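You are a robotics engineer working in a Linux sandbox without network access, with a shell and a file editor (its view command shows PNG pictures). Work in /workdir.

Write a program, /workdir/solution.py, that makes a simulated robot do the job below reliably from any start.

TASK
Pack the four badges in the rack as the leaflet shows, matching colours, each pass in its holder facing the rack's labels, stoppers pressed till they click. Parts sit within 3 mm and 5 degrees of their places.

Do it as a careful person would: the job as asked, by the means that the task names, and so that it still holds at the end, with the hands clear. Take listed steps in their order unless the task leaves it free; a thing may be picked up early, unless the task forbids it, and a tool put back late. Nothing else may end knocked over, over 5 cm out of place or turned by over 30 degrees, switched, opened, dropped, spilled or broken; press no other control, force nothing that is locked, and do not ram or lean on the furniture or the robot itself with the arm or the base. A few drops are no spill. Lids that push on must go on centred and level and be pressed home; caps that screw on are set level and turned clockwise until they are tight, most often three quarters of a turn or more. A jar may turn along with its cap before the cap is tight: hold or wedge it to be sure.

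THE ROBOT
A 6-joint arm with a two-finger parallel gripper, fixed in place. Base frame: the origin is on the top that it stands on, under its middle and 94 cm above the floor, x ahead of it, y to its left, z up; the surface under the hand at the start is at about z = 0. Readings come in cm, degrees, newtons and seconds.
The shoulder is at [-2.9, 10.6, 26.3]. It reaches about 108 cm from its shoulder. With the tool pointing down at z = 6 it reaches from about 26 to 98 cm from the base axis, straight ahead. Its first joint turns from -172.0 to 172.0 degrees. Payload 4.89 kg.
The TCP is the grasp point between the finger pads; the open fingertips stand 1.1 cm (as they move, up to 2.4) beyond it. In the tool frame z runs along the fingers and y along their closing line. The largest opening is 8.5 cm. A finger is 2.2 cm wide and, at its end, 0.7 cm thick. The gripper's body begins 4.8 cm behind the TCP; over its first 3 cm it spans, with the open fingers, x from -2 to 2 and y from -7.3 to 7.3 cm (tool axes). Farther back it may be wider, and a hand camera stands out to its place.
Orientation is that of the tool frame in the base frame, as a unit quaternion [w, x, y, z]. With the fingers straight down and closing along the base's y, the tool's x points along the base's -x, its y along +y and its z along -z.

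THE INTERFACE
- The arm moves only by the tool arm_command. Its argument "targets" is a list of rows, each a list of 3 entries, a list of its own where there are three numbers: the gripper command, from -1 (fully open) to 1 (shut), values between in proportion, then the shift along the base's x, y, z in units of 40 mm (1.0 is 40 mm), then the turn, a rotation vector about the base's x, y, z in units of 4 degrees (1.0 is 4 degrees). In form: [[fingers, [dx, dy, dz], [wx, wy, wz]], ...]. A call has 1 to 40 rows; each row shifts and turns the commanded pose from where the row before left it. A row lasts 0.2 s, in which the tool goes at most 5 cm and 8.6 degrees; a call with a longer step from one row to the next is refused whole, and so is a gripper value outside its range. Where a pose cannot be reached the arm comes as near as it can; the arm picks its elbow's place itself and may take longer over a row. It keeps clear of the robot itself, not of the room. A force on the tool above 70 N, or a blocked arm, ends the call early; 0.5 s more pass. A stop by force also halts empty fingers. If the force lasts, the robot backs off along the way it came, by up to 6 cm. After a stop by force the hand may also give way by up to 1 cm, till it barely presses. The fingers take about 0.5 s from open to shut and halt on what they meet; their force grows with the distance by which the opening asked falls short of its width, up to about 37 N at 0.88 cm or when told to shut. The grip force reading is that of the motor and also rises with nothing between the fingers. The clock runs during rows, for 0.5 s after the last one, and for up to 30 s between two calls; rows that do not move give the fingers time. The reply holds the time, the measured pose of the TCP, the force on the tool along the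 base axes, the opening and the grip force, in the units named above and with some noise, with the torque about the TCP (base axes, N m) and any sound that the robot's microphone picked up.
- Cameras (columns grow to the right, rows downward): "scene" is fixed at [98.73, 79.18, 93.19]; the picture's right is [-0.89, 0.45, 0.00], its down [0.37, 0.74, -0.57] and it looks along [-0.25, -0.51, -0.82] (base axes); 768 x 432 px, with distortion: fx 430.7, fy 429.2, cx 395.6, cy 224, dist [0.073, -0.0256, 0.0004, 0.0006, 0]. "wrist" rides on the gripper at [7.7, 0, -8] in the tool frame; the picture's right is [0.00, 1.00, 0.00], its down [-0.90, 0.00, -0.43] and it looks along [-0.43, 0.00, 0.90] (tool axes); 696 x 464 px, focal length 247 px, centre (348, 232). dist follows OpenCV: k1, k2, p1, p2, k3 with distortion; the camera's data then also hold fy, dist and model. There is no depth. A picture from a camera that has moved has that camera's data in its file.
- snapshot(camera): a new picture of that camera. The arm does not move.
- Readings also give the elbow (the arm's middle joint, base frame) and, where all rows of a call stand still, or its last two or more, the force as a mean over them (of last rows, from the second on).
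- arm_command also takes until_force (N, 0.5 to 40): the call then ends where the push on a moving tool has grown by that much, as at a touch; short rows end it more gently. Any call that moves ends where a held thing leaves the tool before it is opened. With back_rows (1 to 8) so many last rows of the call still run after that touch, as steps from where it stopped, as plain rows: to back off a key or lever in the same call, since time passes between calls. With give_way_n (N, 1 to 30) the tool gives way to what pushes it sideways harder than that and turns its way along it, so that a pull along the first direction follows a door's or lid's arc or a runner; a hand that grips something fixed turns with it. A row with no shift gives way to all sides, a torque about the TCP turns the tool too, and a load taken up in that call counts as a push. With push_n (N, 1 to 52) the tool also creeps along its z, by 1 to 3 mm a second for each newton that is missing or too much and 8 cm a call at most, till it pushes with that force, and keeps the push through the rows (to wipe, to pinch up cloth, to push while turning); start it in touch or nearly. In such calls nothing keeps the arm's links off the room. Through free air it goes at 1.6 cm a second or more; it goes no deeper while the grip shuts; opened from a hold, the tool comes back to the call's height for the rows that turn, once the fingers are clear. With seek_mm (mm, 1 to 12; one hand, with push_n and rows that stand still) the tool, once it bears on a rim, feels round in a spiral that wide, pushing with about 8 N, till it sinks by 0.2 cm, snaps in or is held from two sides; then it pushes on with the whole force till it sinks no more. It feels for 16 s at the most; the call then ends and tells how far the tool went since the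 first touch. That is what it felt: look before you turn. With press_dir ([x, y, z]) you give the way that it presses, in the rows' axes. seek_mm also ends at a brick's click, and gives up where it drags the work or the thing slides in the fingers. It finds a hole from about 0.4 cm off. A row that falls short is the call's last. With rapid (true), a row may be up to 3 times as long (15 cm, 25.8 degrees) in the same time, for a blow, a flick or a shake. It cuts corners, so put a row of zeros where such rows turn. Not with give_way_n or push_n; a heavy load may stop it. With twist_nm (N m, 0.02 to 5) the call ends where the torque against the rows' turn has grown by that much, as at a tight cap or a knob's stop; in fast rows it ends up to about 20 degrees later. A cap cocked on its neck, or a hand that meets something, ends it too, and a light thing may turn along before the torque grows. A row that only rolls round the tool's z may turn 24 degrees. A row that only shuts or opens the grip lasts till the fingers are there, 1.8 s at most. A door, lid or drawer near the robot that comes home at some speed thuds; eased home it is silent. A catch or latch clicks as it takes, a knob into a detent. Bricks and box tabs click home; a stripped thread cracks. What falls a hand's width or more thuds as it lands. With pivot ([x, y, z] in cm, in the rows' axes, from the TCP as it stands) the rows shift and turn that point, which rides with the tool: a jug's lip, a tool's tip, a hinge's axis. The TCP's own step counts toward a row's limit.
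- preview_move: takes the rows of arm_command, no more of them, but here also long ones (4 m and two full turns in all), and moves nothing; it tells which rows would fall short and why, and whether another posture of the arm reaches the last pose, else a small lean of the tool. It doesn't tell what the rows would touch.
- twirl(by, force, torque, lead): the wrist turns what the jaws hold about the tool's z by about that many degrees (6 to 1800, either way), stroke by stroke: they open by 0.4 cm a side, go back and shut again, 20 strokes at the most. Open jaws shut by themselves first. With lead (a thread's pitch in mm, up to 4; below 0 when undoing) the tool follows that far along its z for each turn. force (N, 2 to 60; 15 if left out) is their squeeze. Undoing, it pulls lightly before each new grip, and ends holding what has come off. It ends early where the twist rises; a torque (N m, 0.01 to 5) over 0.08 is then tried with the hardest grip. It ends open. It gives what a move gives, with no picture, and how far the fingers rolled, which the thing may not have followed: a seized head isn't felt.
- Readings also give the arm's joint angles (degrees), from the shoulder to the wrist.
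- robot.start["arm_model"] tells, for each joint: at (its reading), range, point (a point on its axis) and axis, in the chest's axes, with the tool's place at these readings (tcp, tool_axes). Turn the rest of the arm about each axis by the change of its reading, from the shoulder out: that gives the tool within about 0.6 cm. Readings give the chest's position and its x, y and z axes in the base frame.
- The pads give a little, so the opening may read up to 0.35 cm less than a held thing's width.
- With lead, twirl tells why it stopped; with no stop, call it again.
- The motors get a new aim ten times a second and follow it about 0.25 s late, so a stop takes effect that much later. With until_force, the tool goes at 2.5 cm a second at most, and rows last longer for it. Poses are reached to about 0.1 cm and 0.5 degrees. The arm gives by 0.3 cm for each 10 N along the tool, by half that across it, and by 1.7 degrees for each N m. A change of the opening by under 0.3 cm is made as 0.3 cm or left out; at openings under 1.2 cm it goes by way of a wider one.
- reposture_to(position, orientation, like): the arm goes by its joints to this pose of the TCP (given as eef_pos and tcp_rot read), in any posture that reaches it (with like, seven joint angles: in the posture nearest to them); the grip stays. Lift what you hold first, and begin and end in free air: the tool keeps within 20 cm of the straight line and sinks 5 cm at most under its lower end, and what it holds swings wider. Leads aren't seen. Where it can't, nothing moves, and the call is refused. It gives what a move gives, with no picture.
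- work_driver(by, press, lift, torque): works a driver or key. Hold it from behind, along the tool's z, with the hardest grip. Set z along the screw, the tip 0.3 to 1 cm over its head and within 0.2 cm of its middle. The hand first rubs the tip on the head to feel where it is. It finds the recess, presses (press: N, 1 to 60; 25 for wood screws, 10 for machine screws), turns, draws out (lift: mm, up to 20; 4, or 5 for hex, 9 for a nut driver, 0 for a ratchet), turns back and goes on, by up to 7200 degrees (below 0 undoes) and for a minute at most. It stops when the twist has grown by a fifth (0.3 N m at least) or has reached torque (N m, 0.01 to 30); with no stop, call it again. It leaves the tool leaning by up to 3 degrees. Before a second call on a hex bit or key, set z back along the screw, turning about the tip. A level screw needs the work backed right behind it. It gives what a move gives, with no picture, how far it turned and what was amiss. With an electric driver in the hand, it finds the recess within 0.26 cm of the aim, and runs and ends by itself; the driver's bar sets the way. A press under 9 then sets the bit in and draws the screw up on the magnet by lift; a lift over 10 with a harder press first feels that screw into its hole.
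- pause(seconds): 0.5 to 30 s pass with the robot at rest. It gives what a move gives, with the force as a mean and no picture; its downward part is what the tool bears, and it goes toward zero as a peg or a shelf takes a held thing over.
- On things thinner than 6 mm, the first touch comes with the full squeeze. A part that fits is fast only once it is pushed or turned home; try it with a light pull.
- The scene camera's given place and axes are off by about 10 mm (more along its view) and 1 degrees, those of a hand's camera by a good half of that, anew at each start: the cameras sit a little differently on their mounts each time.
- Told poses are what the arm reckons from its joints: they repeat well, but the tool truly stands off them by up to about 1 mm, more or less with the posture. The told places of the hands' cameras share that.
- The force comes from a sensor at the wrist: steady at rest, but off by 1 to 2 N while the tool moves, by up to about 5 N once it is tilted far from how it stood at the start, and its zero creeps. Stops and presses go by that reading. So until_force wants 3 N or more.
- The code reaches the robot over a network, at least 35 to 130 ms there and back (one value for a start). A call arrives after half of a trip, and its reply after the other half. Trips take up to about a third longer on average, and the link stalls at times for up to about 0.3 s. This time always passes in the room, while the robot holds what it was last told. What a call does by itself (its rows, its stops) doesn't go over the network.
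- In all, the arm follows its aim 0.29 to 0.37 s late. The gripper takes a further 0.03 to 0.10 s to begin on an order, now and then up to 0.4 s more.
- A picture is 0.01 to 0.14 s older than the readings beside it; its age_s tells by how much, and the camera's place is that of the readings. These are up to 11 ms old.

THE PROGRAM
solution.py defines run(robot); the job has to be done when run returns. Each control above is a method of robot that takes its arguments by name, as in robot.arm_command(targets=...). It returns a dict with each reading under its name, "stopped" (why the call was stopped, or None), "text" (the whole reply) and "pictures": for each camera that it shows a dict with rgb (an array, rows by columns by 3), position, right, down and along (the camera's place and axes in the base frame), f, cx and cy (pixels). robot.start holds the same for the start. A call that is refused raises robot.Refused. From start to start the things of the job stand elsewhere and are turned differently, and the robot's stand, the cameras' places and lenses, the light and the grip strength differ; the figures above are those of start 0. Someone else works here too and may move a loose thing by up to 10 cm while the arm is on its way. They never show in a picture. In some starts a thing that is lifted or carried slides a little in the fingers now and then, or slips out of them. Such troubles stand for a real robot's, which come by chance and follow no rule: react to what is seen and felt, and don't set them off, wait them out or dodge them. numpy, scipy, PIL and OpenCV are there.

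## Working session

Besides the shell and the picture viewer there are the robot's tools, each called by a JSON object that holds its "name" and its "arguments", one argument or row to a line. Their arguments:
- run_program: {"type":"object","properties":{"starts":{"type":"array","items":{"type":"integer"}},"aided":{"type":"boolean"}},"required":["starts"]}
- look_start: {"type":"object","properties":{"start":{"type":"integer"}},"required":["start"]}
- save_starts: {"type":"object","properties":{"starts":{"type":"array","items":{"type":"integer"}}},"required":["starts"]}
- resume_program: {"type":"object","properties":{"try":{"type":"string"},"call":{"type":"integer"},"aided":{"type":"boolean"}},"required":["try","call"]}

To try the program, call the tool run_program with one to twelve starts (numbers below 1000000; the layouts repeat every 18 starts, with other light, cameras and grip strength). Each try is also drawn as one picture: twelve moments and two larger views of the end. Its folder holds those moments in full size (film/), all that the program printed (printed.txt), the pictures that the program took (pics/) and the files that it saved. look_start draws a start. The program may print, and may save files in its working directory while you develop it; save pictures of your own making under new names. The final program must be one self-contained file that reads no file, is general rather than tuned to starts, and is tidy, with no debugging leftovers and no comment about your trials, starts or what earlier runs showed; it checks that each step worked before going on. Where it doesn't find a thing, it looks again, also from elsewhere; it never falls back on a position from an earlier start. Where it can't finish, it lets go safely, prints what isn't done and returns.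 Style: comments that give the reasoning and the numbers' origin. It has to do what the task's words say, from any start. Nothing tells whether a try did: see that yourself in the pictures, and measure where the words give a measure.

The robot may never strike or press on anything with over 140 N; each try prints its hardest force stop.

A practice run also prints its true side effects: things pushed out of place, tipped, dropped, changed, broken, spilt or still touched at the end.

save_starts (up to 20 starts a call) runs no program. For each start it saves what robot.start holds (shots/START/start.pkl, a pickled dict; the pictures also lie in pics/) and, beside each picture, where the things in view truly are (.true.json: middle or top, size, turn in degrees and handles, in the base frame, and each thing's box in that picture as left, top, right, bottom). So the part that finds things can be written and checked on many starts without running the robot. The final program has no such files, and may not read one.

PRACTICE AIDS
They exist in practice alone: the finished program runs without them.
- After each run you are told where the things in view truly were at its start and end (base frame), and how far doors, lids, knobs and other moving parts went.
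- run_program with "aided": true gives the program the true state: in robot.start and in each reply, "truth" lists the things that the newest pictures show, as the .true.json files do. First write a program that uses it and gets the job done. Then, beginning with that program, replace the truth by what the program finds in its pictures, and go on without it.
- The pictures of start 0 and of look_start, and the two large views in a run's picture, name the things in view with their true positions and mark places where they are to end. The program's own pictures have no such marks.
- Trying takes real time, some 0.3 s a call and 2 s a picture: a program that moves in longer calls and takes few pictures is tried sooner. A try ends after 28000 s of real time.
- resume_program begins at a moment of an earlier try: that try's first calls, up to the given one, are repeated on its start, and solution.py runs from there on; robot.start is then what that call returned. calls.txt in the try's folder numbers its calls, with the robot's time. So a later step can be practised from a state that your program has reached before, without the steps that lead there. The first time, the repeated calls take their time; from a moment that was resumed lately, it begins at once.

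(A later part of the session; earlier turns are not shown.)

```bash
cd /workdir && wc -l src/*.py && python dev/end.py 044 2>&1 | tail -30
```

```text
   143 src/a_base.py
   147 src/b_shapes.py
   430 src/c_vision.py
   149 src/d_reach.py
   139 src/dd_fallen.py
   121 src/e_arm.py
   477 src/f_kit.py
   624 src/g_pack.py
  2230 total
    bu  -0.02,+0.04  -0.01,+0.09  -0.01,+0.00  +0.07,-0.01
    pa  -0.09,+0.11  -0.01,+0.09  -0.01,+0.00  -0.07,-0.01
044_start111 est
    sl  +0.00,-0.10  +0.00,-0.08  -0.10,-0.07  +0.00,-0.05
    bu  +0.00,+0.00  -0.10,+0.02  -0.10,+0.03  -0.10,+0.05
    pa  -0.10,+0.00  -0.10,+0.02  -0.10,+0.03  -0.10,+0.05
044_start113 est
    sl  -0.02,+0.09  +0.05,+0.10  -0.01,+0.11  -0.08,+0.12
    bu  -0.02,+0.09  -0.02,+0.17  -0.01,+0.25  +0.06,+0.26
    pa  -0.02,+0.09  -0.02,+0.17  -0.15,+0.25  +0.14,+0.19
044_start114 est
    sl  -0.02,+0.02  +0.08,+0.02  +0.08,+0.03  -0.02,+0.04
    bu  +0.08,+0.02  -0.02,+0.12  -0.02,+0.03  -0.02,+0.04
    pa  +0.08,+0.02  +0.08,+0.12  -0.02,+0.03  -0.02,+0.14
044_start115 est
    sl  -0.08,+0.10  -0.07,+0.13  -0.07,+0.02  -0.13,-0.02
    bu  -0.15,+0.17  -0.00,+0.06  +0.07,+0.02  -0.06,-0.09
    pa  -0.01,+0.17  -0.07,+0.13  +0.00,-0.05  +0.01,-0.02
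044_start116 est
    sl  -0.05,-0.06  -0.05,-0.04  -0.05,-0.03  -0.05,-0.01
    bu  +0.05,-0.06  +0.05,+0.16  -0.05,+0.07  -0.05,-0.01
    pa  +0.15,-0.06  +0.15,+0.16  +0.05,+0.07  -0.05,+0.09
044_start117 est
    sl  -0.02,-0.06  -0.02,-0.02  -0.01,-0.12  +0.07,-0.15
    bu  -0.02,-0.06  -0.09,+0.05  +0.06,-0.05  +0.07,-0.15
    pa  +0.05,-0.13  -0.09,+0.05  +0.13,-0.12  +0.07,-0.15
044_start119 est
    sl  +0.05,+0.10  +0.06,+0.04  +0.07,+0.12  +0.00,+0.13
    bu  +0.05,+0.10  -0.01,+0.11  -0.00,+0.19  -0.14,+0.13
    pa  -0.02,+0.17  -0.01,+0.11  -0.15,+0.19  -0.07,+0.20
```

```bash
cd /workdir && cat src/a_base.py src/d_reach.py src/e_arm.py
```

```text
"""Packs four badges: sleeves, lanyard bundles, passes and stoppers, in the leaflet's order.

Lengths are in cm and angles in degrees; a pose is a 4 x 4 matrix in the base frame, and the
table top is z = 0.  Each thing's own frame has x along its width, y towards its front and its
origin in the middle of its foot.
"""
import collections
import contextlib
import functools
import itertools

import cv2
import numpy as np
from scipy import fft
from scipy.spatial.transform import Rotation

UP = np.array([0.0, 0.0, 1.0])


class Trouble(Exception):
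    """A step did not work; the text says what was seen or felt."""


class Lost(Trouble):
    """A part has left the fingers, or is not where they went for it."""


class Stuck(Exception):
    """The job can't be finished; the text says why."""


# ---------------------------------------------------------------------------------- poses

def shift(x=0.0, y=0.0, z=0.0):
    pose = np.eye(4)
    pose[:3, 3] = x, y, z
    return pose


def turn(x=0.0, y=0.0, z=0.0):
    """The pose that turns by this rotation vector."""
    pose = np.eye(4)
    pose[:3, :3] = cv2.Rodrigues(np.radians([x, y, z]).astype(float))[0]
    return pose


def flat(x, y, yaw):
    """A thing that stands on the table."""
    return shift(x, y) @ turn(z=yaw)


def inv(pose):
    back = np.eye(4)
    back[:3, :3] = pose[:3, :3].T
    back[:3, 3] = -pose[:3, 3] @ pose[:3, :3]
    return back


def apply(pose, points):
    return np.asarray(points, float) @ pose[:3, :3].T + pose[:3, 3]


def yaw_of(pose):
    return np.degrees(np.arctan2(pose[1, 0], pose[0, 0]))


def step_between(a, b):
    """The shift and the rotation vector, in base axes, that take pose a to pose b."""
    return b[:3, 3] - a[:3, 3], Rotation.from_matrix(b[:3, :3] @ a[:3, :3].T).as_rotvec(degrees=True)


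def gap(a, b):
    """How far two poses are apart: (cm, degrees)."""
    return tuple(np.linalg.norm(part) for part in step_between(a, b))


def between(a, b, t):
    move, spin = step_between(a, b)
    pose = turn(*spin * t) @ a
    pose[:3, 3] = a[:3, 3] + move * t
    return pose


def raised(pose, z):
    return shift(z=z) @ pose


def unit(vectors):
    return vectors / (np.linalg.norm(vectors, axis=-1, keepdims=True) + 1e-12)


def above(tool, distance):
    """The tool drawn back, as steeply up as the plane of its pads allows."""
    return shift(*distance * unit(UP - tool[2, 1] * tool[:3, 1])) @ tool


def pose_of(position, columns):
    pose = shift(*position)
    u, _, v = np.linalg.svd(np.array(columns, float).T)
    pose[:3, :3] = u @ v
    return pose


# Fingers straight down, closing along y; the camera is then on the -x side and looks towards +x.
DOWN = np.diag([-1.0, 1.0, -1.0, 1.0])
#DBG{
import pickle, time
_LOG = []; _N = [0]; _TRUTH = [None]; _TAG = ['']
def log(*a):
    if isinstance(a[0], str) and a[0] == 'cmd':
        o = a[3]; _CLK[0] = o['clock']
        a = ('  cmd', a[1], a[2] or '', o['clock'], o['eef_pos'], 'F', o['wrist_force'], o['ft_torque'], 'w', o['width'], o['grasp_force'], (o['stopped'] or '').replace('the force on the tool changed by as much as was asked; the commanded pose now lies on the row\'s line, as far along as the tool got', 'touch'), o.get('heard', ''))
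    with open('log.txt', 'a') as f:
        print(*[np.round(x, 2).tolist() if isinstance(x, (np.ndarray, np.floating)) else x for x in a], file=f)
_CLK = [0]
def keep(view, shot):
    view.number = _N[0]; _N[0] += 1; _TRUTH[0] = shot.get('truth'); view.truth = _TRUTH[0]
    pic = dict(shot['pictures']['wrist']); pic['rgb'] = cv2.imencode('.png', pic['rgb'])[1]
    pickle.dump(dict(picture=pic, width=view.opening, truth=view.truth, mount=view.mount.true, tag=_TAG[0], state=state()), open('v%03d.pkl' % view.number, 'wb'))
    log('look', view.number, _TAG[0], view.tool[:3, 3])
    return view
_HELD = []; _P = [None]; _LAST = [None]
def in_hand(arm):
    if _HELD and arm.reply.get('truth'):
        _TRUTH[0] = arm.reply['truth']; pose = arm.pose @ inv(_HELD[1]); T = tparts(_HELD[0]); c = apply(pose, (0, 0, _HELD[2] / 2))
        if T:
            t = min(T, key=lambda t: np.linalg.norm(t[1][:3, 3] - c))[0]; off = apply(inv(pose), t['centre']) - (0, 0, _HELD[2] / 2)
            if _LAST[0] is not None and (np.abs(off - _LAST[0])[[0, 2]].max() > 0.25): log('! hand', _CLK[0], arm.pose[2, 3].round(), off, 'tilt', t['tilt'], t['foot_top_z'], 'w', arm.opening, arm.reply['stopped'] or '', arm.reply.get('heard', ''))
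            _LAST[0] = off
    else: _LAST[0] = None
def state():
    if _P[0] is None: return None
    k = _P[0].kit
    return dict(rack=k.rack, leaflet=k.leaflet, stands={K.name: (s.pose, dict(s.parts)) for K, s in k.stands.items()}, stoppers=list(k.stoppers), strays=[(s.kind.name, s.colour, s.pose) for s in k.strays], packed=list(k.packed), labels=k.labels, grasp=_P[0].grasp)
def xyy(T): return np.array([T[0, 3], T[1, 3], yaw_of(T)])
def tparts(kind):
    return [(t, shift(*t['centre'])) for t in _TRUTH[0] or [] if [k for k in ('stand', 'stopper', 'sleeve', 'bundle', 'pass', '') if k in t['name']][0] == kind]
def tcheck(label, kind, pose, height):
    c = apply(pose, (0, 0, height / 2)); T = tparts(kind)
    if T:
        t = min(T, key=lambda t: np.linalg.norm(t[1][:3, 3] - c))[0]
        log('TRUE', label, t['name'], 'off', apply(inv(pose), t['centre']) - (0, 0, height / 2), 'yaw', round(float((t['yaw'] + 180 - yaw_of(pose) + 180) % 360 - 180), 1), 'tilt', t['tilt'], t['foot_top_z'])
#DBG}

# ------------------------------------------------------------------------------- reaching

# The arm's build, read off robot.start["arm_model"]: where its first two axes cross, its
# links' lengths and the ranges of its six joints, each less a few degrees.
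SHOULDER = np.array([6.0, 0.0, 26.3])
UPPER_ARM, FOREARM, WRIST_SIDE, WRIST_OUT, HAND = 42.5, 39.2, 13.4, 10.0, 24.2
JOINT_RANGES = np.array([(-168, 168), (-93, 110), (8, 162), (-64, 271), (15, 165), (-174, 174)])


def reach_of(pose):
    return np.linalg.norm(pose[:3, 3] - SHOULDER)


def azimuth_of(pose):
    return np.degrees(np.arctan2(pose[1, 3], pose[0, 3] - SHOULDER[0]))


def cross(a, b):
    return np.array([a[1] * b[2] - a[2] * b[1], a[2] * b[0] - a[0] * b[2], a[0] * b[1] - a[1] * b[0]])


def forward(joints):
    """The tool's pose at these joint angles, and the links as (from, to, radius)."""
    base, shoulder, elbow, pitch, swing, roll = np.radians(joints)
    out = np.array([np.cos(base), np.sin(base), 0])
    side = cross(UP, out)
    bend = SHOULDER + UPPER_ARM * (out * np.sin(shoulder) + UP * np.cos(shoulder))
    wrist = bend + FOREARM * (out * np.sin(shoulder + elbow) + UP * np.cos(shoulder + elbow))
    link = out * np.cos(shoulder + elbow - pitch) - UP * np.sin(shoulder + elbow - pitch)
    z = side * np.cos(swing) + cross(side, link) * np.sin(swing)
    x = -link * np.cos(roll) + cross(link, z) * np.sin(roll)
    knuckle = wrist + WRIST_SIDE * side + WRIST_OUT * link
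    tool = shift(*knuckle + HAND * z)
    tool[:3, :3] = np.c_[x, cross(z, x), z]
    return tool, [(SHOULDER + 13.8 * side, bend + 13.8 * side, 4.5), (bend + 2 * side, bend + 15 * side, 5.8),
                  (bend, wrist, 3.9), (wrist - 1.3 * side, wrist + WRIST_SIDE * side, 4.0),
                  (knuckle - 12 * link, knuckle, 4.0), (knuckle - 2 * z, knuckle + 13.5 * z, 4.0)]


def inverse(tool):
    """The joint angles for a tool pose, elbow up as at the start; None if it is out of reach."""
    x, z = tool[:3, 0], tool[:3, 2]
    knuckle = tool[:3, 3] - HAND * z - SHOULDER
    radius = np.hypot(*knuckle[:2])
    if radius < WRIST_SIDE + 3:
        return None
    base = np.arctan2(knuckle[1], knuckle[0]) - np.arcsin(WRIST_SIDE / radius)
    out = np.array([np.cos(base), np.sin(base), 0])
    side = cross(UP, out)
    link = cross(z, side) / max(np.linalg.norm(cross(z, side)), 1e-9)
    a, b = (knuckle - WRIST_OUT * link) @ out, (knuckle - WRIST_OUT * link)[2]
    elbow = np.arccos(np.clip((a * a + b * b - UPPER_ARM ** 2 - FOREARM ** 2) / (2 * UPPER_ARM * FOREARM), -1, 1))
    shoulder = np.arctan2(a, b) - np.arctan2(FOREARM * np.sin(elbow), UPPER_ARM + FOREARM * np.cos(elbow))
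    joints = np.degrees([base, shoulder, elbow, shoulder + elbow - np.arctan2(-link[2], link @ out),
                         np.arccos(z @ side), np.arctan2(x @ cross(link, z), -x @ link)])
    return joints if ((joints > JOINT_RANGES[:, 0]) & (joints < JOINT_RANGES[:, 1])).all() else None


@functools.lru_cache(maxsize=None)
def hand_balls(opening):
    """The gripper and its camera as balls (x, y, z, radius) in the tool frame."""
    points = filled(hand_blocks(opening), 2.2)
    radius = np.where(points[:, 2] > -2.5, 0.0, 0.4)    # nothing to spare at the fingertips
    return np.vstack([np.c_[points, radius], [8.5, 0, -9.5, 3.8], [5.0, 0, -11.0, 3.5]])


# The robot's own plate and the mast on it, measured in pictures, and the table.
FIXTURES = [(np.eye(4), [block(0, -4, 15.5, 19, 0, 10.3), block(-9, -16, 5, 5, 0, 120),
                         block(0, 0, 300, 300, -9, 0)])]


class Room:
    """What the arm has to keep clear of, as (pose, blocks)."""

    def __init__(self, things):
        things = [(inv(pose), b) for pose, blocks in [*FIXTURES, *things] for b in blocks]
        self.turns = np.array([back[:3, :3].T for back, _ in things])
        self.middles = np.array([np.mean(b, 0) - back[:3, 3] for back, b in things])[:, None]
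        self.halves = np.array([np.subtract(b[1], b[0]) / 2 for _, b in things])[:, None]

    def distance(self, points):
        """How far each point is from the nearest thing; below 0 inside it."""
        outside = np.abs(points @ self.turns - self.middles) - self.halves
        return (np.linalg.norm(np.maximum(outside, 0), axis=2) + np.minimum(outside.max(2), 0)).min(0)

    def clearance(self, joints, opening, load=()):
        """The least distance from the arm, and from the points of its load, to anything."""
        tool, links = forward(joints)
        hand = np.vstack([hand_balls(opening), np.c_[np.reshape(load, (-1, 3)), np.zeros(len(load))]])
        points, radii = [apply(tool, hand[:, :3])], [hand[:, 3]]
        column = np.linalg.norm(points[0] - points[0].clip([*SHOULDER[:2], 0], SHOULDER), axis=1) - 8
        for a, b, radius in links:
            points.append(np.linspace(a, b, 2 + int(np.linalg.norm(b - a) / 2.5)))
            radii.append(np.full(len(points[-1]), radius))
        return min((self.distance(np.vstack(points)) - np.concatenate(radii)).min(), (column - radii[0]).min())

    def swings(self, bases, spare=0.3):
        """Whether the shoulder's housing stays clear while the first joint turns through these angles.

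        It sticks out 22 cm to the arm's left, at the height of the leaflet's top.
        """
        angles = np.radians(np.linspace(min(bases), max(bases), 2 + int(np.ptp(bases) / 3)) + 90)
        return self.distance(SHOULDER + 15.8 * np.c_[np.cos(angles), np.sin(angles), 0 * angles]).min() > 6 + spare

    def admits(self, tools, opening, spare=0.3):
        """Whether the arm reaches all these tool poses, touching nothing, with travel left for corrections."""
        joints = [inverse(tool) for tool in tools]
        if any(q is None for q in joints):
            return False
        travel_left = np.minimum(joints - JOINT_RANGES[:, 0], JOINT_RANGES[:, 1] - joints)
        return ((travel_left > (4, 4, 9, 4, 10, 4)).all() and np.ptp(joints, axis=0)[5] < 150
                and all(self.clearance(q, opening) > spare for q in joints) and self.swings([q[0] for q in joints]))


def grasps(hold, most):
    """Tool poses, in the thing's frame, for a grip on its top edge; the upright ones first.

    A grip on the faces leaves the hand free to lean in their plane, which adds up to 14 cm of reach.
    """
    for lean in sorted(range(-most, most + 1, 5), key=abs):
        corner = 1.1 * abs(np.sin(np.radians(lean)))    # a leaning fingertip's corner goes lower
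        for flip in (0, 180):
            yield (shift(z=hold.top - hold.depth + corner) @ turn(y=lean) @ turn(z=flip) @ DOWN
                   @ shift(z=-finger_tip(hold.width)))


def grasps_by_ends():
    """(tool pose in a stopper's frame, hold) across its length, from all round; the deepest first.

    Held so, it rolls over as the hand leans, and the fingers need no room beside it.
    """
    hold = ACROSS[STOPPER]
    return [(rolled(angle) @ shift(z=0.85 - depth) @ turn(z=flip) @ DOWN @ shift(z=-finger_tip(hold.width)), hold)
            for depth in (0.5, 0.1, -0.3) for angle in range(0, 360, 10) for flip in (-90, 90)]


def grasps_fallen(kind):
    """(tool pose in the part's frame, hold) for a fallen part, the handiest first: on its faces from
    a side edge, or across its width from a face.  The hand leans from the part's top by 40 degrees or more."""
    leans = sorted(range(40, 141, 10), key=lambda lean: abs(lean - 58))
    ways = [(kind.hold, 90, kind.size[0] - kind.hold.depth)]
    if kind in ACROSS:
        ways.append((ACROSS[kind], 0, ACROSS[kind].top - ACROSS[kind].depth))
    for (hold, bearing, tips), share, lean in itertools.product(ways, (0.74, 0.9, 0.42, 0.16), leans):
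        corner = 1.1 * abs(np.cos(np.radians(lean)))
        for side, flip in itertools.product((0, 180), repeat=2):
            yield (turn(z=bearing + side) @ shift(0, tips + corner, share * kind.size[2]) @ turn(x=-lean)
                   @ turn(z=90 + flip) @ DOWN @ shift(z=-finger_tip(hold.width))), hold

# --------------------------------------------------------------------------------- moving

def perch(tool, height):
    """The joints for this tool pose raised to a height, and drawn in if that is out of reach."""
    inward = np.r_[SHOULDER[:2] - tool[:2, 3], 0]
    for share in (0, 0.03, 0.06, 0.1, 0.15, 0.2, 0.3, -0.2, -0.5):
        joints = inverse(shift(*inward * share) @ raised(tool, max(height - tool[2, 3], 0)))
        if joints is not None:
            return joints
    return None


def glide(start, goal):
    """Joint angles from start to goal, so close together that each step fits in one row."""
    probes = [forward(q)[0] for q in np.linspace(start, goal, 7)]
    rows = 6 * max(max(np.divide(gap(a, b), (4.0, 7.5))) for a, b in zip(probes, probes[1:]))
    return list(np.linspace(start, goal, 2 + int(rows))[1:])


class Arm:
    """The robot's moves and pictures, and its newest readings."""

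    def __init__(self, robot):
        self.robot, self.reply, self.mount = robot, robot.start, Mount(robot.start)
        self.fingers, self.aim = -1.0, self.pose    # as commanded; each row counts from the aim
        self.held = 0.0                 # the width of what it holds
        self.load = ()                  # points all through that, in the tool frame
        self.blocked = False            # whether one of its links has met something

    @property
    def pose(self):
        w, x, y, z = self.reply["tcp_rot"]
        return pose_of(self.reply["eef_pos"], Rotation.from_quat([x, y, z, w]).as_matrix().T)

    @property
    def joints(self):
        return np.delete(self.reply["joint angles"], 2)     # the third reading is a dummy

    @property
    def opening(self):
        return self.reply["width"]

    def follow(self, poses, rest=1, **options):
        """One row to each pose and some at rest.  Returns whether nothing stopped the arm."""
        rows = []
        for pose in poses:
            # The robot rounds each row to 0.01 cm; unless the aim does too, the errors add up.
            move, spin = (part.round(2) for part in step_between(self.aim, pose))
            rows.append([self.fingers, (move / 4).tolist(), (spin / 4).tolist()])
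            self.aim = shift(*self.aim[:3, 3] + move) @ turn(*spin) @ shift(*-self.aim[:3, 3]) @ self.aim
        rows += [[self.fingers, [0, 0, 0], [0, 0, 0]]] * rest
        for first in range(0, len(rows), 40):
            try:
                self.reply = self.robot.arm_command(targets=rows[first:first + 40], **options)
            except self.robot.Refused as refusal:
                self.aim = self.pose
                raise Trouble(f"a move was refused: {refusal}") from refusal
            log('cmd', len(rows), options, self.reply); in_hand(self)  #DBG
            if self.reply["stopped"]:
                self.aim = self.pose
                self.blocked |= "blocked" in self.reply["stopped"]
            if self.held and (self.opening < self.held / 2 or "left the tool" in (self.reply["stopped"] or "")):
                self.held, self.load = 0.0, ()
                raise Lost("a part slipped out of the fingers")
            if self.reply["stopped"]:
                return False
        log('      lag', *step_between(self.aim, self.pose))  #DBG
        # Leaning, the arm gives by up to 0.07 cm for each newton that it pushes with.
        if gap(self.aim, self.pose)[0] > 1.5 + 0.07 * np.linalg.norm(self.reply["wrist_force"]):
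            self.aim = self.pose
            raise Trouble("the arm fell short of its aim")
        # A third of what is left over is a steady offset between the aim and the arm; the rest is scatter.
        self.aim = between(self.aim, self.pose, 0.33)
        return True

    def straight(self, target, step=2.0, **options):
        start = self.aim
        rows = 1 + int(max(np.divide(gap(start, target), (step, 3 * step))))
        if self.follow([between(start, target, (k + 1) / rows) for k in range(rows)], **options):
            return True
        if "on the row's line" in self.reply["stopped"]:    # a touch leaves the aim abreast of the tool
            way = step_between(start, target)[0]
            self.aim = between(start, target, step_between(start, self.pose)[0] @ way / (way @ way))
        return False

    def rise(self, height, step=2.0, **options):
        return self.straight(raised(self.aim, height), step, **options)

    def route(self, target, room):
        """Joint angles to the target: the direct way if it is clear, else over the top of things."""
        opening, load = np.ceil(self.opening * 2) / 2, self.load
        start, goal = self.joints, inverse(target)
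        if goal is None:
            return None
        # The lagging arm cuts corners, so the way keeps 2 cm clear unless its ends have less, or else 0.8 cm less.
        wanted = min(2.0, *(room.clearance(q, opening, load) - 0.2 for q in (start, goal)))
        for spare, height in itertools.product((wanted, np.clip(wanted - 0.8, 0.4, wanted)), (0, 22, 30, 38, 46, 56)):
            stops = [start, *([perch(self.pose, height), perch(target, height)] if height else []), goal]
            if all(q is not None for q in stops):
                way = [q for a, b in zip(stops, stops[1:]) for q in glide(a, b)]
                halves = [(a + b) / 2 for a, b in zip([start, *way], way)]
                if all(room.clearance(q, opening, load) > spare for q in way + halves):
                    return way
        return None

    def travel(self, target, room):
        way = self.route(target, room)
        if way is None:
            raise Trouble("no clear way for the arm")
        if not self.follow([forward(q)[0] for q in way[:-1]] + [target], rest=2):
            raise Trouble(f"stopped on the way: {self.reply['stopped']}")

    def grip(self, opening):
        self.fingers, self.held, self.load = float(np.clip(1 - opening / 4.25, -1, 1)), 0.0, ()
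        self.follow([], rest=2)

    def look(self):
        shot = self.robot.snapshot(camera="wrist")  #DBG
        return keep(View(shot["pictures"]["wrist"], self.opening, self.mount), shot)  #DBG
        return View(self.robot.snapshot(camera="wrist")["pictures"]["wrist"], self.opening, self.mount)
```

```bash
cd /workdir && cat src/g_pack.py | head -480
```

```text
# -------------------------------------------------------------------------------- packing

CARRY = 26.5                            # a part's top over its pocket: the tallest clears the sleeves, the camera sees the rack
# Where to try, in cm along and across the pocket, as long as a part lands on a rim.
FEEL = [(0, 0), (0, 0), (0.3, 0), (-0.3, 0), (0, 0.2), (0, -0.2), (0.6, 0), (-0.6, 0), (1.0, 0), (-1.0, 0)]


class Packer:
    def __init__(self, robot):
        self.arm = Arm(robot)
        self.kit = Kit(self.arm)
        self.grasp = None               # the tool's pose in the frame of the thing that it holds
        self.origin = None              # where that thing was taken from, and by which hold

    def pocket(self, k, turned):
        return self.kit.rack @ shift(POCKET_X[k]) @ turn(z=turned)

    def plan(self, kind, pose, name, pockets, most):
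        """(grasp, pocket, turn) with the least lean that serves both to take a part and to put it in."""
        room, hold = self.kit.room(name), kind.hold
        heights = (1.2 if kind is SLEEVE else RIM + hold.depth - hold.top, CARRY - hold.top)
        for pair in itertools.batched(grasps(hold, most), 2):
            options = []
            for grasp in pair:
                way_in = [above(pose @ grasp, z) for z in (0, 2, 4)] + [raised(pose @ grasp, max(hold.top + 2, 6))]
                if room.admits(way_in, hold.opening):
                    roll = inverse(pose @ grasp)[5]
                    for k, turned in itertools.product(pockets, (0,) if kind in MARKS else (0, 180)):
                        tools = [self.pocket(k, turned) @ shift(z=z) @ grasp for z in heights]
                        if self.kit.room(name, k).admits(tools, hold.opening):
                            # The far pockets come first, since the arm would have to lean over the near ones.
                            way = abs(self.arm.joints[5] - roll) + abs(roll - inverse(tools[0])[5])
                            options.append((-reach_of(tools[0]) // 3, way, (grasp, k, turned)))
            if options:
                return min(options, key=lambda option: option[:2])[2]
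        return None

    def hover(self, pose, grasp, hold):
        """Brings the open hand just over a grasp and takes a picture there."""
        _TAG[0] = 'hover'  #DBG
        self.arm.grip(hold.opening)
        self.arm.travel(above(pose @ grasp, hold.depth + 3), self.kit.room())
        return self.arm.look()

    def take(self, pose, grasp, hold, slack):
        """Goes down on a thing and grips it; gives it up again if the width isn't right."""
        arm, tool = self.arm, pose @ grasp
        # Across a sleeve's width the jaws have only 0.1 cm to spare, so they feel their way over it.
        for _ in range(9 if hold.opening - hold.width < 0.5 else 1):
            arm.straight(above(tool, hold.depth + 2.5))
            torque = arm.reply["ft_torque"]
            if arrived := arm.straight(tool, step=0.3, until_force=5) or gap(arm.pose, tool)[0] < 0.2:
                break
            # The twist tells which finger has landed; the hand shifts that way.
            side = np.sign(np.cross(UP, np.subtract(arm.reply["ft_torque"], torque)) @ tool[:3, 1])
            log('! landed', side, arm.pose[2, 3] - tool[2, 3], np.subtract(arm.reply["ft_torque"], torque))  #DBG
            tool = tool @ shift(y=0.08 * side)
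        if arrived:
            arm.grip(0)
        if not arrived or abs(arm.opening - hold.width) > min(slack, hold.width * 0.6):
            felt = f"the grip read {arm.opening} cm" if arrived else arm.reply["stopped"]
            self.let_go(hold)
            raise Lost(felt)
        # The pads line the thing up between them; in their plane it stays as it stood.
        move, spin = step_between(np.eye(4), inv(tool) @ arm.pose)
        self.grasp, arm.held = grasp @ shift(move[0], 0, move[2]) @ turn(y=spin[1]), arm.opening
        self.origin = pose, hold

    def lift(self, kind):
        arm = self.arm
        _TAG[0] = 'gripped ' + kind.name; self.arm.look(); _HELD[:] = kind.name, self.grasp, kind.size[2]; tcheck('gripped', kind.name, self.arm.pose @ inv(self.grasp), kind.size[2])  #DBG
        arm.load = apply(inv(self.grasp), filled([kind.body], 2.5))
        if not arm.rise(max(kind.size[2] + 2, 6), step=1.5):
            raise Trouble(f"stopped while lifting: {arm.reply['stopped']}")

    def let_go(self, hold):
        _HELD[:] = []  #DBG
        self.arm.grip(hold.opening if hold.width > 1 else 1.6)
        self.arm.straight(above(self.arm.aim, hold.depth + 3))

    def bring(self, kind, k, turned):
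        """Carries the held part over its pocket, and sees that the rack is still there."""
        def go_over():
            arm.travel(self.pocket(k, turned) @ shift(z=CARRY - height) @ self.grasp, kit.room())

        arm, kit = self.arm, self.kit
        half_x, half_y, height = kind.size
        moved = np.inf
        for _ in range(4):
            go_over()
            _TAG[0] = 'over pocket'  #DBG
            view, pose = arm.look(), arm.pose @ inv(self.grasp)
            tcheck('carried', kind.name, pose, height)  #DBG
            if kind is SLEEVE and (slid := slid_sleeve(view, pose)) is not None:
                log('! slid in hand', *step_between(pose, slid)); tcheck('carried', kind.name, slid, height)  #DBG
                pose, self.grasp = slid, inv(slid) @ arm.pose
                go_over()
            held = [(pose, [block(0, 0, half_x, half_y + 0.2, -0.5, height)])]
            seen = kit.rack if moved < 1 else confirm(view, RACK, kit.rack, kit.rack_hiders(held))
            if seen is not None:
                kit.rack = seen
                return self.pocket(k, turned)
            moved = kit.study_rack()
        raise Trouble("the rack does not stay in its place")

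    def put(self, place, x, y, z, step=0.5, force=6):
        """Moves the held part's foot to a spot in the place's frame, or to a touch; returns the height it got to."""
        self.arm.straight(place @ shift(x, y, z) @ self.grasp, step, until_force=force)
        log('   foot', (x, y, z), apply(inv(place) @ self.arm.pose @ inv(self.grasp), (0, 0, 0)))  #DBG
        return self.foot()

    def enter(self, place, y, rim, depth, firm=4):
        """Lowers the held part past a rim, feeling round if it lands on it; returns the x that worked."""
        for attempt, (dx, dy) in enumerate(FEEL):
            if self.put(place, dx, y + dy, rim + 2.0) > rim + 2.5:
                raise Trouble("something is in the way over the pocket")
            foot = self.put(place, dx, y + dy, rim - depth, 0.15, force=4)
            if rim - depth + 0.15 <= foot < rim - 0.15:     # in the rim's chamfer, which will centre it
                foot = self.put(place, dx, y + dy, rim - depth - 0.3, 0.15, force=firm)
            if foot < rim - depth + 0.15:
                return dx
            self.arm.rise(1.2)
            if attempt == 0:
                self.gauge(place, rim)
        raise Trouble("the part would not go in")

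    def gauge(self, place, rim):
        """Sets the held part down on the rim's front wall, to feel how far it has slid in the fingers."""
        self.put(place, 0, 0.9, rim + 2.0)
        foot = self.put(place, 0, 0.9, rim - 0.4, 0.15, force=4)
        log('! gauge', foot - rim)  #DBG
        if foot > rim + 0.1:
            self.grasp = raised(self.grasp, foot - rim)
        self.arm.rise(1.0)

    def insert_sleeve(self, place):
        x = self.enter(place, 0, 4.0, 1.0, firm=15)
        if not 0.5 < self.put(place, x / 2, 0, 0, 0.2, force=12) < 2.5:
            raise Trouble("the sleeve did not come down on its pocket's floor")

    def insert_bundle(self, place):
        # The gripped plate lies 0.1 behind the bundle's middle.
        x = self.enter(place, -0.1, RIM, 1.0)
        foot = RIM + 0.25 + BUNDLE.hold.depth - BUNDLE.hold.top
        if self.put(place, x, -0.1, foot, 0.4, force=5) > foot + 0.3:
            raise Trouble("the bundle stuck in its sleeve")

    def insert_pass(self, place):
        """The holder's slot is 0.18 wide and the holder has 0.25 of play, so the slot can't be aimed
        at.  The pass goes down in front of the holder's plate, backs up to it and follows it in."""
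        self.enter(place, 0.45, RIM, 2.0)
        for x in (0, 0.25, -0.25, 0.5, -0.5, 0.8, -0.8):
            self.put(place, x, 0.3, 10.6)
            self.put(place, x, -0.18, 10.6, 0.2)
            if self.put(place, x, -0.18, 8.6, 0.12, force=3.5) < 8.8:
                break
            self.put(place, x, -0.18, 10.6)
        else:
            raise Trouble("the pass did not find its holder's slot")
        foot = RIM + 0.25 + PASS.hold.depth - PASS.hold.top
        self.put(place, x, 0.05, 8.3, 0.2, force=3.5)
        if self.put(place, x, 0.05, foot, 0.25, force=3.5) > foot + 0.3:
            raise Trouble("the pass stuck in its holder")
        # The holder may have landed 0.35 off the middle.  The pass, with 0.14 of play in it, shoves it back.
        for x in (0.12, -0.12, 0):
            self.put(place, x, 0.05, foot, 0.1, force=3.5)

    def insert_stopper(self, place):
        """Returns whether it clicked; that takes about 20 N."""
        self.enter(place, 0, RIM, 0.35, firm=10)
        self.arm.rise(-3.0, 0.12, until_force=28)
        return bool(self.arm.reply.get("heard"))

    def press(self, opening, height, force):
        """Lowers the empty fingertips to a height, or until they press with a force; returns how low they got."""
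        def tips():
            return apply(arm.pose, [(x, 0, finger_tip(opening)) for x in (-1.1, 1.1)])[:, 2].min()

        arm = self.arm
        arm.grip(opening)
        start = arm.aim
        arm.rise(height - tips(), 0.25, until_force=force)
        reached = tips()
        log('   pressed', reached, arm.reply.get('heard'))  #DBG
        arm.straight(start)
        return reached

    def foot(self):
        """The height of the held part's foot, or of where it would be."""
        return (self.arm.pose @ inv(self.grasp))[2, 3]

    def insert(self, kind, k, turned):
        """Gets the held part into its place at pocket k; returns whether something clicked."""
        method = (self.insert_sleeve, self.insert_bundle, self.insert_pass, self.insert_stopper)[STEPS.index(kind)]
        for tries_left in (2, 1, 0):
            place = self.bring(kind, k, turned)
            try:
                return method(place)
            except Lost:
                # From so low a part can only have fallen into its place.
                if self.foot() > {SLEEVE: 3.5, PASS: 9.0}.get(kind, RIM - 0.2):
                    raise
                return False
            except Trouble as trouble:
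                log('! insert', trouble)  #DBG
                self.arm.rise(CARRY - kind.size[2] - self.foot(), step=1)
                if not tries_left:
                    raise
                self.kit.study_rack()

    def install(self, kind, k, turned):
        """Puts the held part in at pocket k, lets go of it, and feels that it has gone all the way down."""
        clicked = self.insert(kind, k, turned)
        self.let_go(kind.hold)
        # Half open, the fingertips bear on a sleeve's walls; shut, they fit between them.
        opening, top, force = {SLEEVE: (1.2, RIM, 12), STOPPER: (0, RIM + 1.1, 30)}.get(kind, (0, RIM, 6))
        for tries_left in () if clicked else (1, 0):
            reached = self.press(opening, top - 0.3 - force / 30, force)
            if kind not in MARKS and reached < top - 0.45:
                raise Lost(f"the {kind.name} was not felt in its place")
            if reached < top + 0.3:
                break
            if not tries_left:
                raise Stuck(f"a {kind.name} stands too high in its place")
        self.kit.packed[k] += 1
        _TAG[0] = 'placed ' + kind.name; self.arm.look(); tcheck(f'placed {bool(clicked)}', kind.name, self.pocket(k, turned) @ shift(z={SLEEVE: 1.2, BUNDLE: 1.5, PASS: 1.9, STOPPER: 12.2}[kind]), kind.size[2])  #DBG

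    def pack_from(self, kind):
        """Takes one more part from its stand to the rack."""
        kit, stand = self.kit, self.kit.stands[kind]
        if not stand.studied:
            kit.study(kind)
        open_pockets = [k for k in range(4) if kit.packed[k] == STEPS.index(kind)]

        def plan(slot, most):
            pockets = [k for k in open_pockets if stand.parts[slot][0] in (None, kit.labels[k])]
            return self.plan(kind, stand.part(slot), (kind, slot), pockets, most)

        slots = sorted(stand.parts, key=lambda slot: reach_of(stand.part(slot)))
        slot, chosen = next(((slot, found) for slot in slots if (found := plan(slot, 30))), (None, None))
        if not chosen:
            if len(slots) < 4 and any(self.pull_nearer(stand, lambda: all(plan(slot, most) for slot in slots[::-1]))
                                      for most in (20, 30)):
                return
            slot, chosen = next(((slot, found) for slot in slots if (found := plan(slot, 55))), (None, None))
        if not chosen:
            raise Trouble(f"no {kind.name} is within reach")
        grasp, k, turned = chosen
        log('== take', kind.name, slot, stand.parts[slot], 'pocket', k, 'lean', np.degrees(np.arccos(-grasp[2, 2])))  #DBG
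        pose = self.approach(stand, inv(stand.pose) @ stand.part(slot), grasp, kind.hold)
        with self.minding(Stray(kind, stand.parts.pop(slot)[0])):
            self.take(pose, grasp, kind.hold, 0.12)
            self.lift(kind)
            self.install(kind, k, turned)

    @contextlib.contextmanager
    def minding(self, stray):
        """If the work on a part fails, sets it down again unless it has fallen, and looks where it is."""
        try:
            yield
        except Trouble:
            self.put_back()
            self.look_for(stray)
            raise

    def put_back(self):
        """Sets down what the hand holds where it came from."""
        with contextlib.suppress(Lost):
            if self.arm.held:
                log('! put back')  #DBG
                pose, hold = self.origin
                self.arm.travel(raised(pose @ self.grasp, 8), self.kit.room())
                self.arm.straight(raised(pose @ self.grasp, -0.4), step=0.3, until_force=4)
                self.let_go(hold)

    def look_for(self, stray):
        """Finds a part that the hand has just lost or set down."""
        _HELD[:] = []; log('! lost', self.arm.pose[:3, 3], [(t['name'][:12], t['centre'], t['tilt']) for t in _TRUTH[0] or [] if t['tilt'] > 4])  #DBG
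        spot = self.arm.pose[:3, 3]
        self.arm.rise(np.clip(22 - spot[2], 0, 8))
        if stray not in self.kit.strays:
            self.kit.strays.append(stray)
        self.kit.track_down(stray, spot)

    def pack_stray(self, stray):
        """Takes a fallen part to the rack, or first stands it up.  Returns False if no grip serves."""
        kit, kind, stray.fresh = self.kit, stray.kind, False
        pockets = [k for k in range(4) if kit.packed[k] == STEPS.index(kind) and stray.colour in (None, kit.labels[k])]

        def plan(pose):
            return self.plan(kind, pose, stray, pockets, 55)

        if kind is STOPPER and stray.pose[2, 2] > 0.98 and stray.pose[2, 3] < 0.3:     # it lies as the others do
            kit.strays.remove(stray)
            kit.stoppers.append(flat(*stray.pose[:2, 3], yaw_of(stray.pose)))
            return True
        chosen = plan(stray.pose)
        if not chosen:
            return self.stand_up(stray, plan)
        grasp, k, turned = chosen
        log('== take stray', kind.name, 'pocket', k, 'lean', np.degrees(np.arccos(-grasp[2, 2])))  #DBG
        with self.minding(stray):
            self.take_stray(stray, grasp, kind.hold, 0.12)
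            self.install(kind, k, turned)
        return True

    def take_stray(self, stray, grasp, hold, slack):
        self.hover(stray.pose, grasp, hold)
        self.take(stray.pose, grasp, hold, slack)
        self.kit.strays.remove(stray)
        self.lift(stray.kind)

    def berths(self, stray, plan):
        """Places to stand a fallen part up in, from which plan(pose) finds a grip on its top."""
        kit = self.kit
        if stray.kind not in MARKS:
            places = list(filter(plan, itertools.islice(kit.handy_places(stray, 5, 2), 64)))
            # Let go within 40 degrees of upright, a stopper settles on its plug.
            return places if stray.kind is SLEEVE else [laid(place, a) for a in (0, 12, -12, 25, -25) for place in places]
        # A flat part stands in the gap between two slots of the sleeves' empty stand, and leans either way.
        kit.study(SLEEVE)
        gaps = [kit.stands[SLEEVE].pose @ shift(0, y, 1.0) @ turn(z=side) for y in (0, -3.8, 3.8) for side in (-90, 90)]
        ways = [(place, [lean for lean in (-20, 20) if plan(place @ turn(x=lean))]) for place in gaps]
        # Where only one way will do, it is set down with a bias to that side.
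        return [place @ turn(x=0.3 * sum(leans)) for count in (2, 1) for place, leans in ways if len(leans) == count]

    def beds(self, stray):
        """Places to lay a fallen part down in the open: on either face, or on a side unless it is flat."""
        half_x, half_y, height = stray.kind.size
        for place in itertools.islice(self.kit.handy_places(stray, 6, height / 2 + 1.5), 240):
            if stray.kind is STOPPER:
                yield from (laid(place, angle) for angle in (90, -90, 105, -105))
            for rest in {SLEEVE: (0, 180, 90, 270), BUNDLE: (0, 180)}.get(stray.kind, ()):
                yield place @ shift(0, height / 2, half_x if rest % 180 else half_y) @ turn(x=90) @ turn(z=rest)

    def stand_up(self, stray, plan):
        """Stands a fallen part up; if no grip serves for that, lays it where one does.  Returns whether it could."""
        def serves(pose, grasp, hold):
            tool = pose @ grasp
            # Down at a stopper's height, a hand that leans by over 50 degrees meets the table.
            return ((stray.kind is not STOPPER or tool[2, 2] < -0.64)
                    and room.admits([tool, above(tool, 2), above(tool, 4.5), raised(tool, 9)], hold.opening, 0.05))

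        def moves(places):
            return ((place, pick) for place in places for pick in picks if serves(place, *pick))

        room = self.kit.room(stray)
        grips = grasps_by_ends() if stray.kind is STOPPER else list(grasps_fallen(stray.kind))
        picks = [grip for grip in grips if serves(stray.pose, *grip)]
        log('! picks', len(picks))  #DBG
        if not picks:
            return False
        berths = self.berths(stray, plan)
        room = self.kit.room(stray)
        berth, pick = next(moves(berths), (None, None))
        if not pick:
            onward = [grip for grip in grips if any(serves(place, *grip) for place in berths)]
            log('! onward', len(berths), len(onward))  #DBG
            beds = (bed for bed in self.beds(stray) if any(serves(bed, *grip) for grip in onward))
            berth, pick = next(moves(beds), (None, None))
        if not pick:
            return False
        log('== stand up', stray.kind.name, berth[:3, 3], berth[2, 2], 'grasp', pick[0][:3, 3], 'lean', np.degrees(np.arccos(-pick[0][2, 2])))  #DBG
        with self.minding(stray):
            self.take_stray(stray, *pick, 0.5)
            self.set_down(berth)
            _TAG[0] = 'set down'; self.arm.look(); tcheck('set', stray.kind.name, self.arm.pose @ inv(self.grasp), stray.kind.size[2])  #DBG
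            self.let_go(pick[1])
        stray.pose = berth
        self.look_for(stray)
        return True

    def set_down(self, berth):
        """Lowers the held part to a touch; if it lands on a gap's wall, it tries to either side."""
        arm = self.arm
        arm.travel(raised(berth @ self.grasp, 5), self.kit.room())
        for aside in (0, 0.4, -0.4, 0.8, -0.8):
            tool = berth @ shift(y=aside) @ self.grasp
            arm.straight(raised(tool, 3))
            arm.straight(raised(tool, -0.4), step=0.3, until_force=4)
            log('! set down', aside, arm.pose[2, 3] - tool[2, 3])  #DBG
            if arm.pose[2, 3] < tool[2, 3] + 1:
                return
            arm.rise(1)

    def approach(self, stand, where, grasp, hold):
        """Hovers over a pose in a stand's frame and sees that the stand is still there; returns that pose."""
        view = self.hover(stand.pose @ where, grasp, hold)
        seen = confirm(view, stand.kind.stand, stand.pose, self.kit.stand_hiders(stand))
        if seen is not None:
            stand.pose = seen
        elif self.kit.study(stand.kind) > 1:
            raise Trouble(f"the stand of the {stand.kind.name}s has been moved")
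        else:
            self.hover(stand.pose @ where, grasp, hold)
        if hold is stand.kind.hold: tcheck('to take', stand.kind.name, stand.pose @ where, stand.kind.size[2])  #DBG
        return stand.pose @ where

    def pull_nearer(self, stand, good):
        """Slides a stand the shortest free way to where good() holds.  Returns whether it did."""
        start = stand.pose
        inward = np.degrees(np.arctan2(*(SHOULDER - start[:3, 3])[1::-1]))
        moves = itertools.product(range(2, 19, 2), range(-60, 61, 20), range(-75, 76, 15))
        for length, bearing, spin in sorted(moves, key=lambda m: m[0] + abs(m[1]) / 60 + abs(m[2]) / 8):
            goal = shift(*apply(turn(z=inward + bearing), (length, 0, 0))) @ start @ turn(z=spin)
            if self.slides_freely(stand, goal):
                stand.pose = goal
                fine = good()
                stand.pose = start
                if fine and self.slide(stand, goal):
                    stand.home = start if stand.home is None else stand.home
                    return True
        return False

    def slides_freely(self, stand, goal):
        kind = stand.kind
        room = self.kit.room(kind, *((kind, slot) for slot in stand.parts))
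        rim = filled([block(0, 0, *kind.base, 1.5, 1.5)], 1.5)
        gaps = [room.distance(apply(between(stand.pose, goal, t), rim)).min() for t in np.linspace(0, 1, 9)]
        return min(gaps) > min(1.0, gaps[0] - 0.1) and self.kit.on_table(apply(goal, corners_of(*block(0, 0, 3, 3, 0, 0))))

    def slide(self, stand, goal):
        """Slides a stand by an empty slot's wall.  Returns False if there is no such grip."""
        kind, start = stand.kind, stand.pose
        rooms = []
        for stand.pose in (goal, between(start, goal, 0.5), start):
            rooms.append((stand.pose, self.kit.room(kind)))
        for grasp, (x, y) in itertools.product(grasps(kind.handle, 50), set(kind.slots) - set(stand.parts)):
            grasp = shift(x, y + np.sign(y) * kind.handle_offset) @ grasp
            if (all(room.admits([pose @ grasp, raised(pose @ grasp, 4.5)], kind.handle.opening) for pose, room in rooms)
                    and abs(inverse(start @ grasp)[5] - inverse(goal @ grasp)[5]) < 120):
                break
        else:
            return False
        log('== slide', kind.name, xyy(inv(start) @ goal), (x, y), 'lean', np.degrees(np.arccos(-grasp[2, 2])))  #DBG
        self.take(self.approach(stand, np.eye(4), grasp, kind.handle), grasp, kind.handle, 0.3)
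        rows = 1 + int(max(np.divide(gap(stand.pose, goal), (0.5, 2))))
        way = [between(stand.pose, goal, (k + 1) / rows) @ self.grasp for k in range(rows)]
        try:
            self.arm.follow(way, until_force=12)
        finally:
            reached = self.arm.pose @ inv(self.grasp)
            stand.pose = flat(*reached[:2, 3], yaw_of(reached))
            log('! slid', xyy(inv(goal) @ reached), self.arm.reply['stopped'] and 'stopped')  #DBG
            self.arm.grip(kind.handle.opening)
            self.let_go(kind.handle)
        return True

    def pack_stopper(self):
        """Takes one more stopper to the rack; the farthest pocket, which is the hardest to serve, has first pick."""
        kit = self.kit
        if not kit.stoppers:
            kit.seek_stoppers()
        pockets = sorted((k for k in range(4) if kit.packed[k] == 3), key=lambda k: -reach_of(self.pocket(k, 0)))
        plans = ((n, self.plan(STOPPER, pose, (STOPPER, n), [k], most))
                 for k in pockets for most in (0, 10, 20, 35) for n, pose in enumerate(kit.stoppers))
        n, chosen = next((plan for plan in plans if plan[1]), (0, None))
        if not chosen:
            return self.fetch_stopper(n, pockets[0])
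        grasp, k, turned = chosen
        log('== take stopper', xyy(kit.stoppers[n]), 'pocket', k, 'lean', np.degrees(np.arccos(-grasp[2, 2])))  #DBG
        with self.at_stopper(n, grasp, STOPPER.hold) as pose:
            self.take(pose, grasp, STOPPER.hold, 0.12)
        with self.minding(Stray(STOPPER, None)):
            self.lift(STOPPER)
            self.install(STOPPER, k, turned)

    @contextlib.contextmanager
    def at_stopper(self, n, grasp, hold):
        """Hovers over a stopper and gives its exact pose; if the work on it fails, looks where it went."""
        kit = self.kit
        view = self.hover(kit.stoppers[n], grasp, hold)
        pose = kit.stoppers.pop(n)
        fit = locate([view], STOPPER_HEAD, pose, 1.5, 10, lambda _: kit.hiders(), wooden=False)
        log('stopper check', xyy(inv(pose) @ fit.pose), fit.support)  #DBG
        try:
            if fit.support < FOUND:
                raise Trouble("a stopper is not where it was")
```

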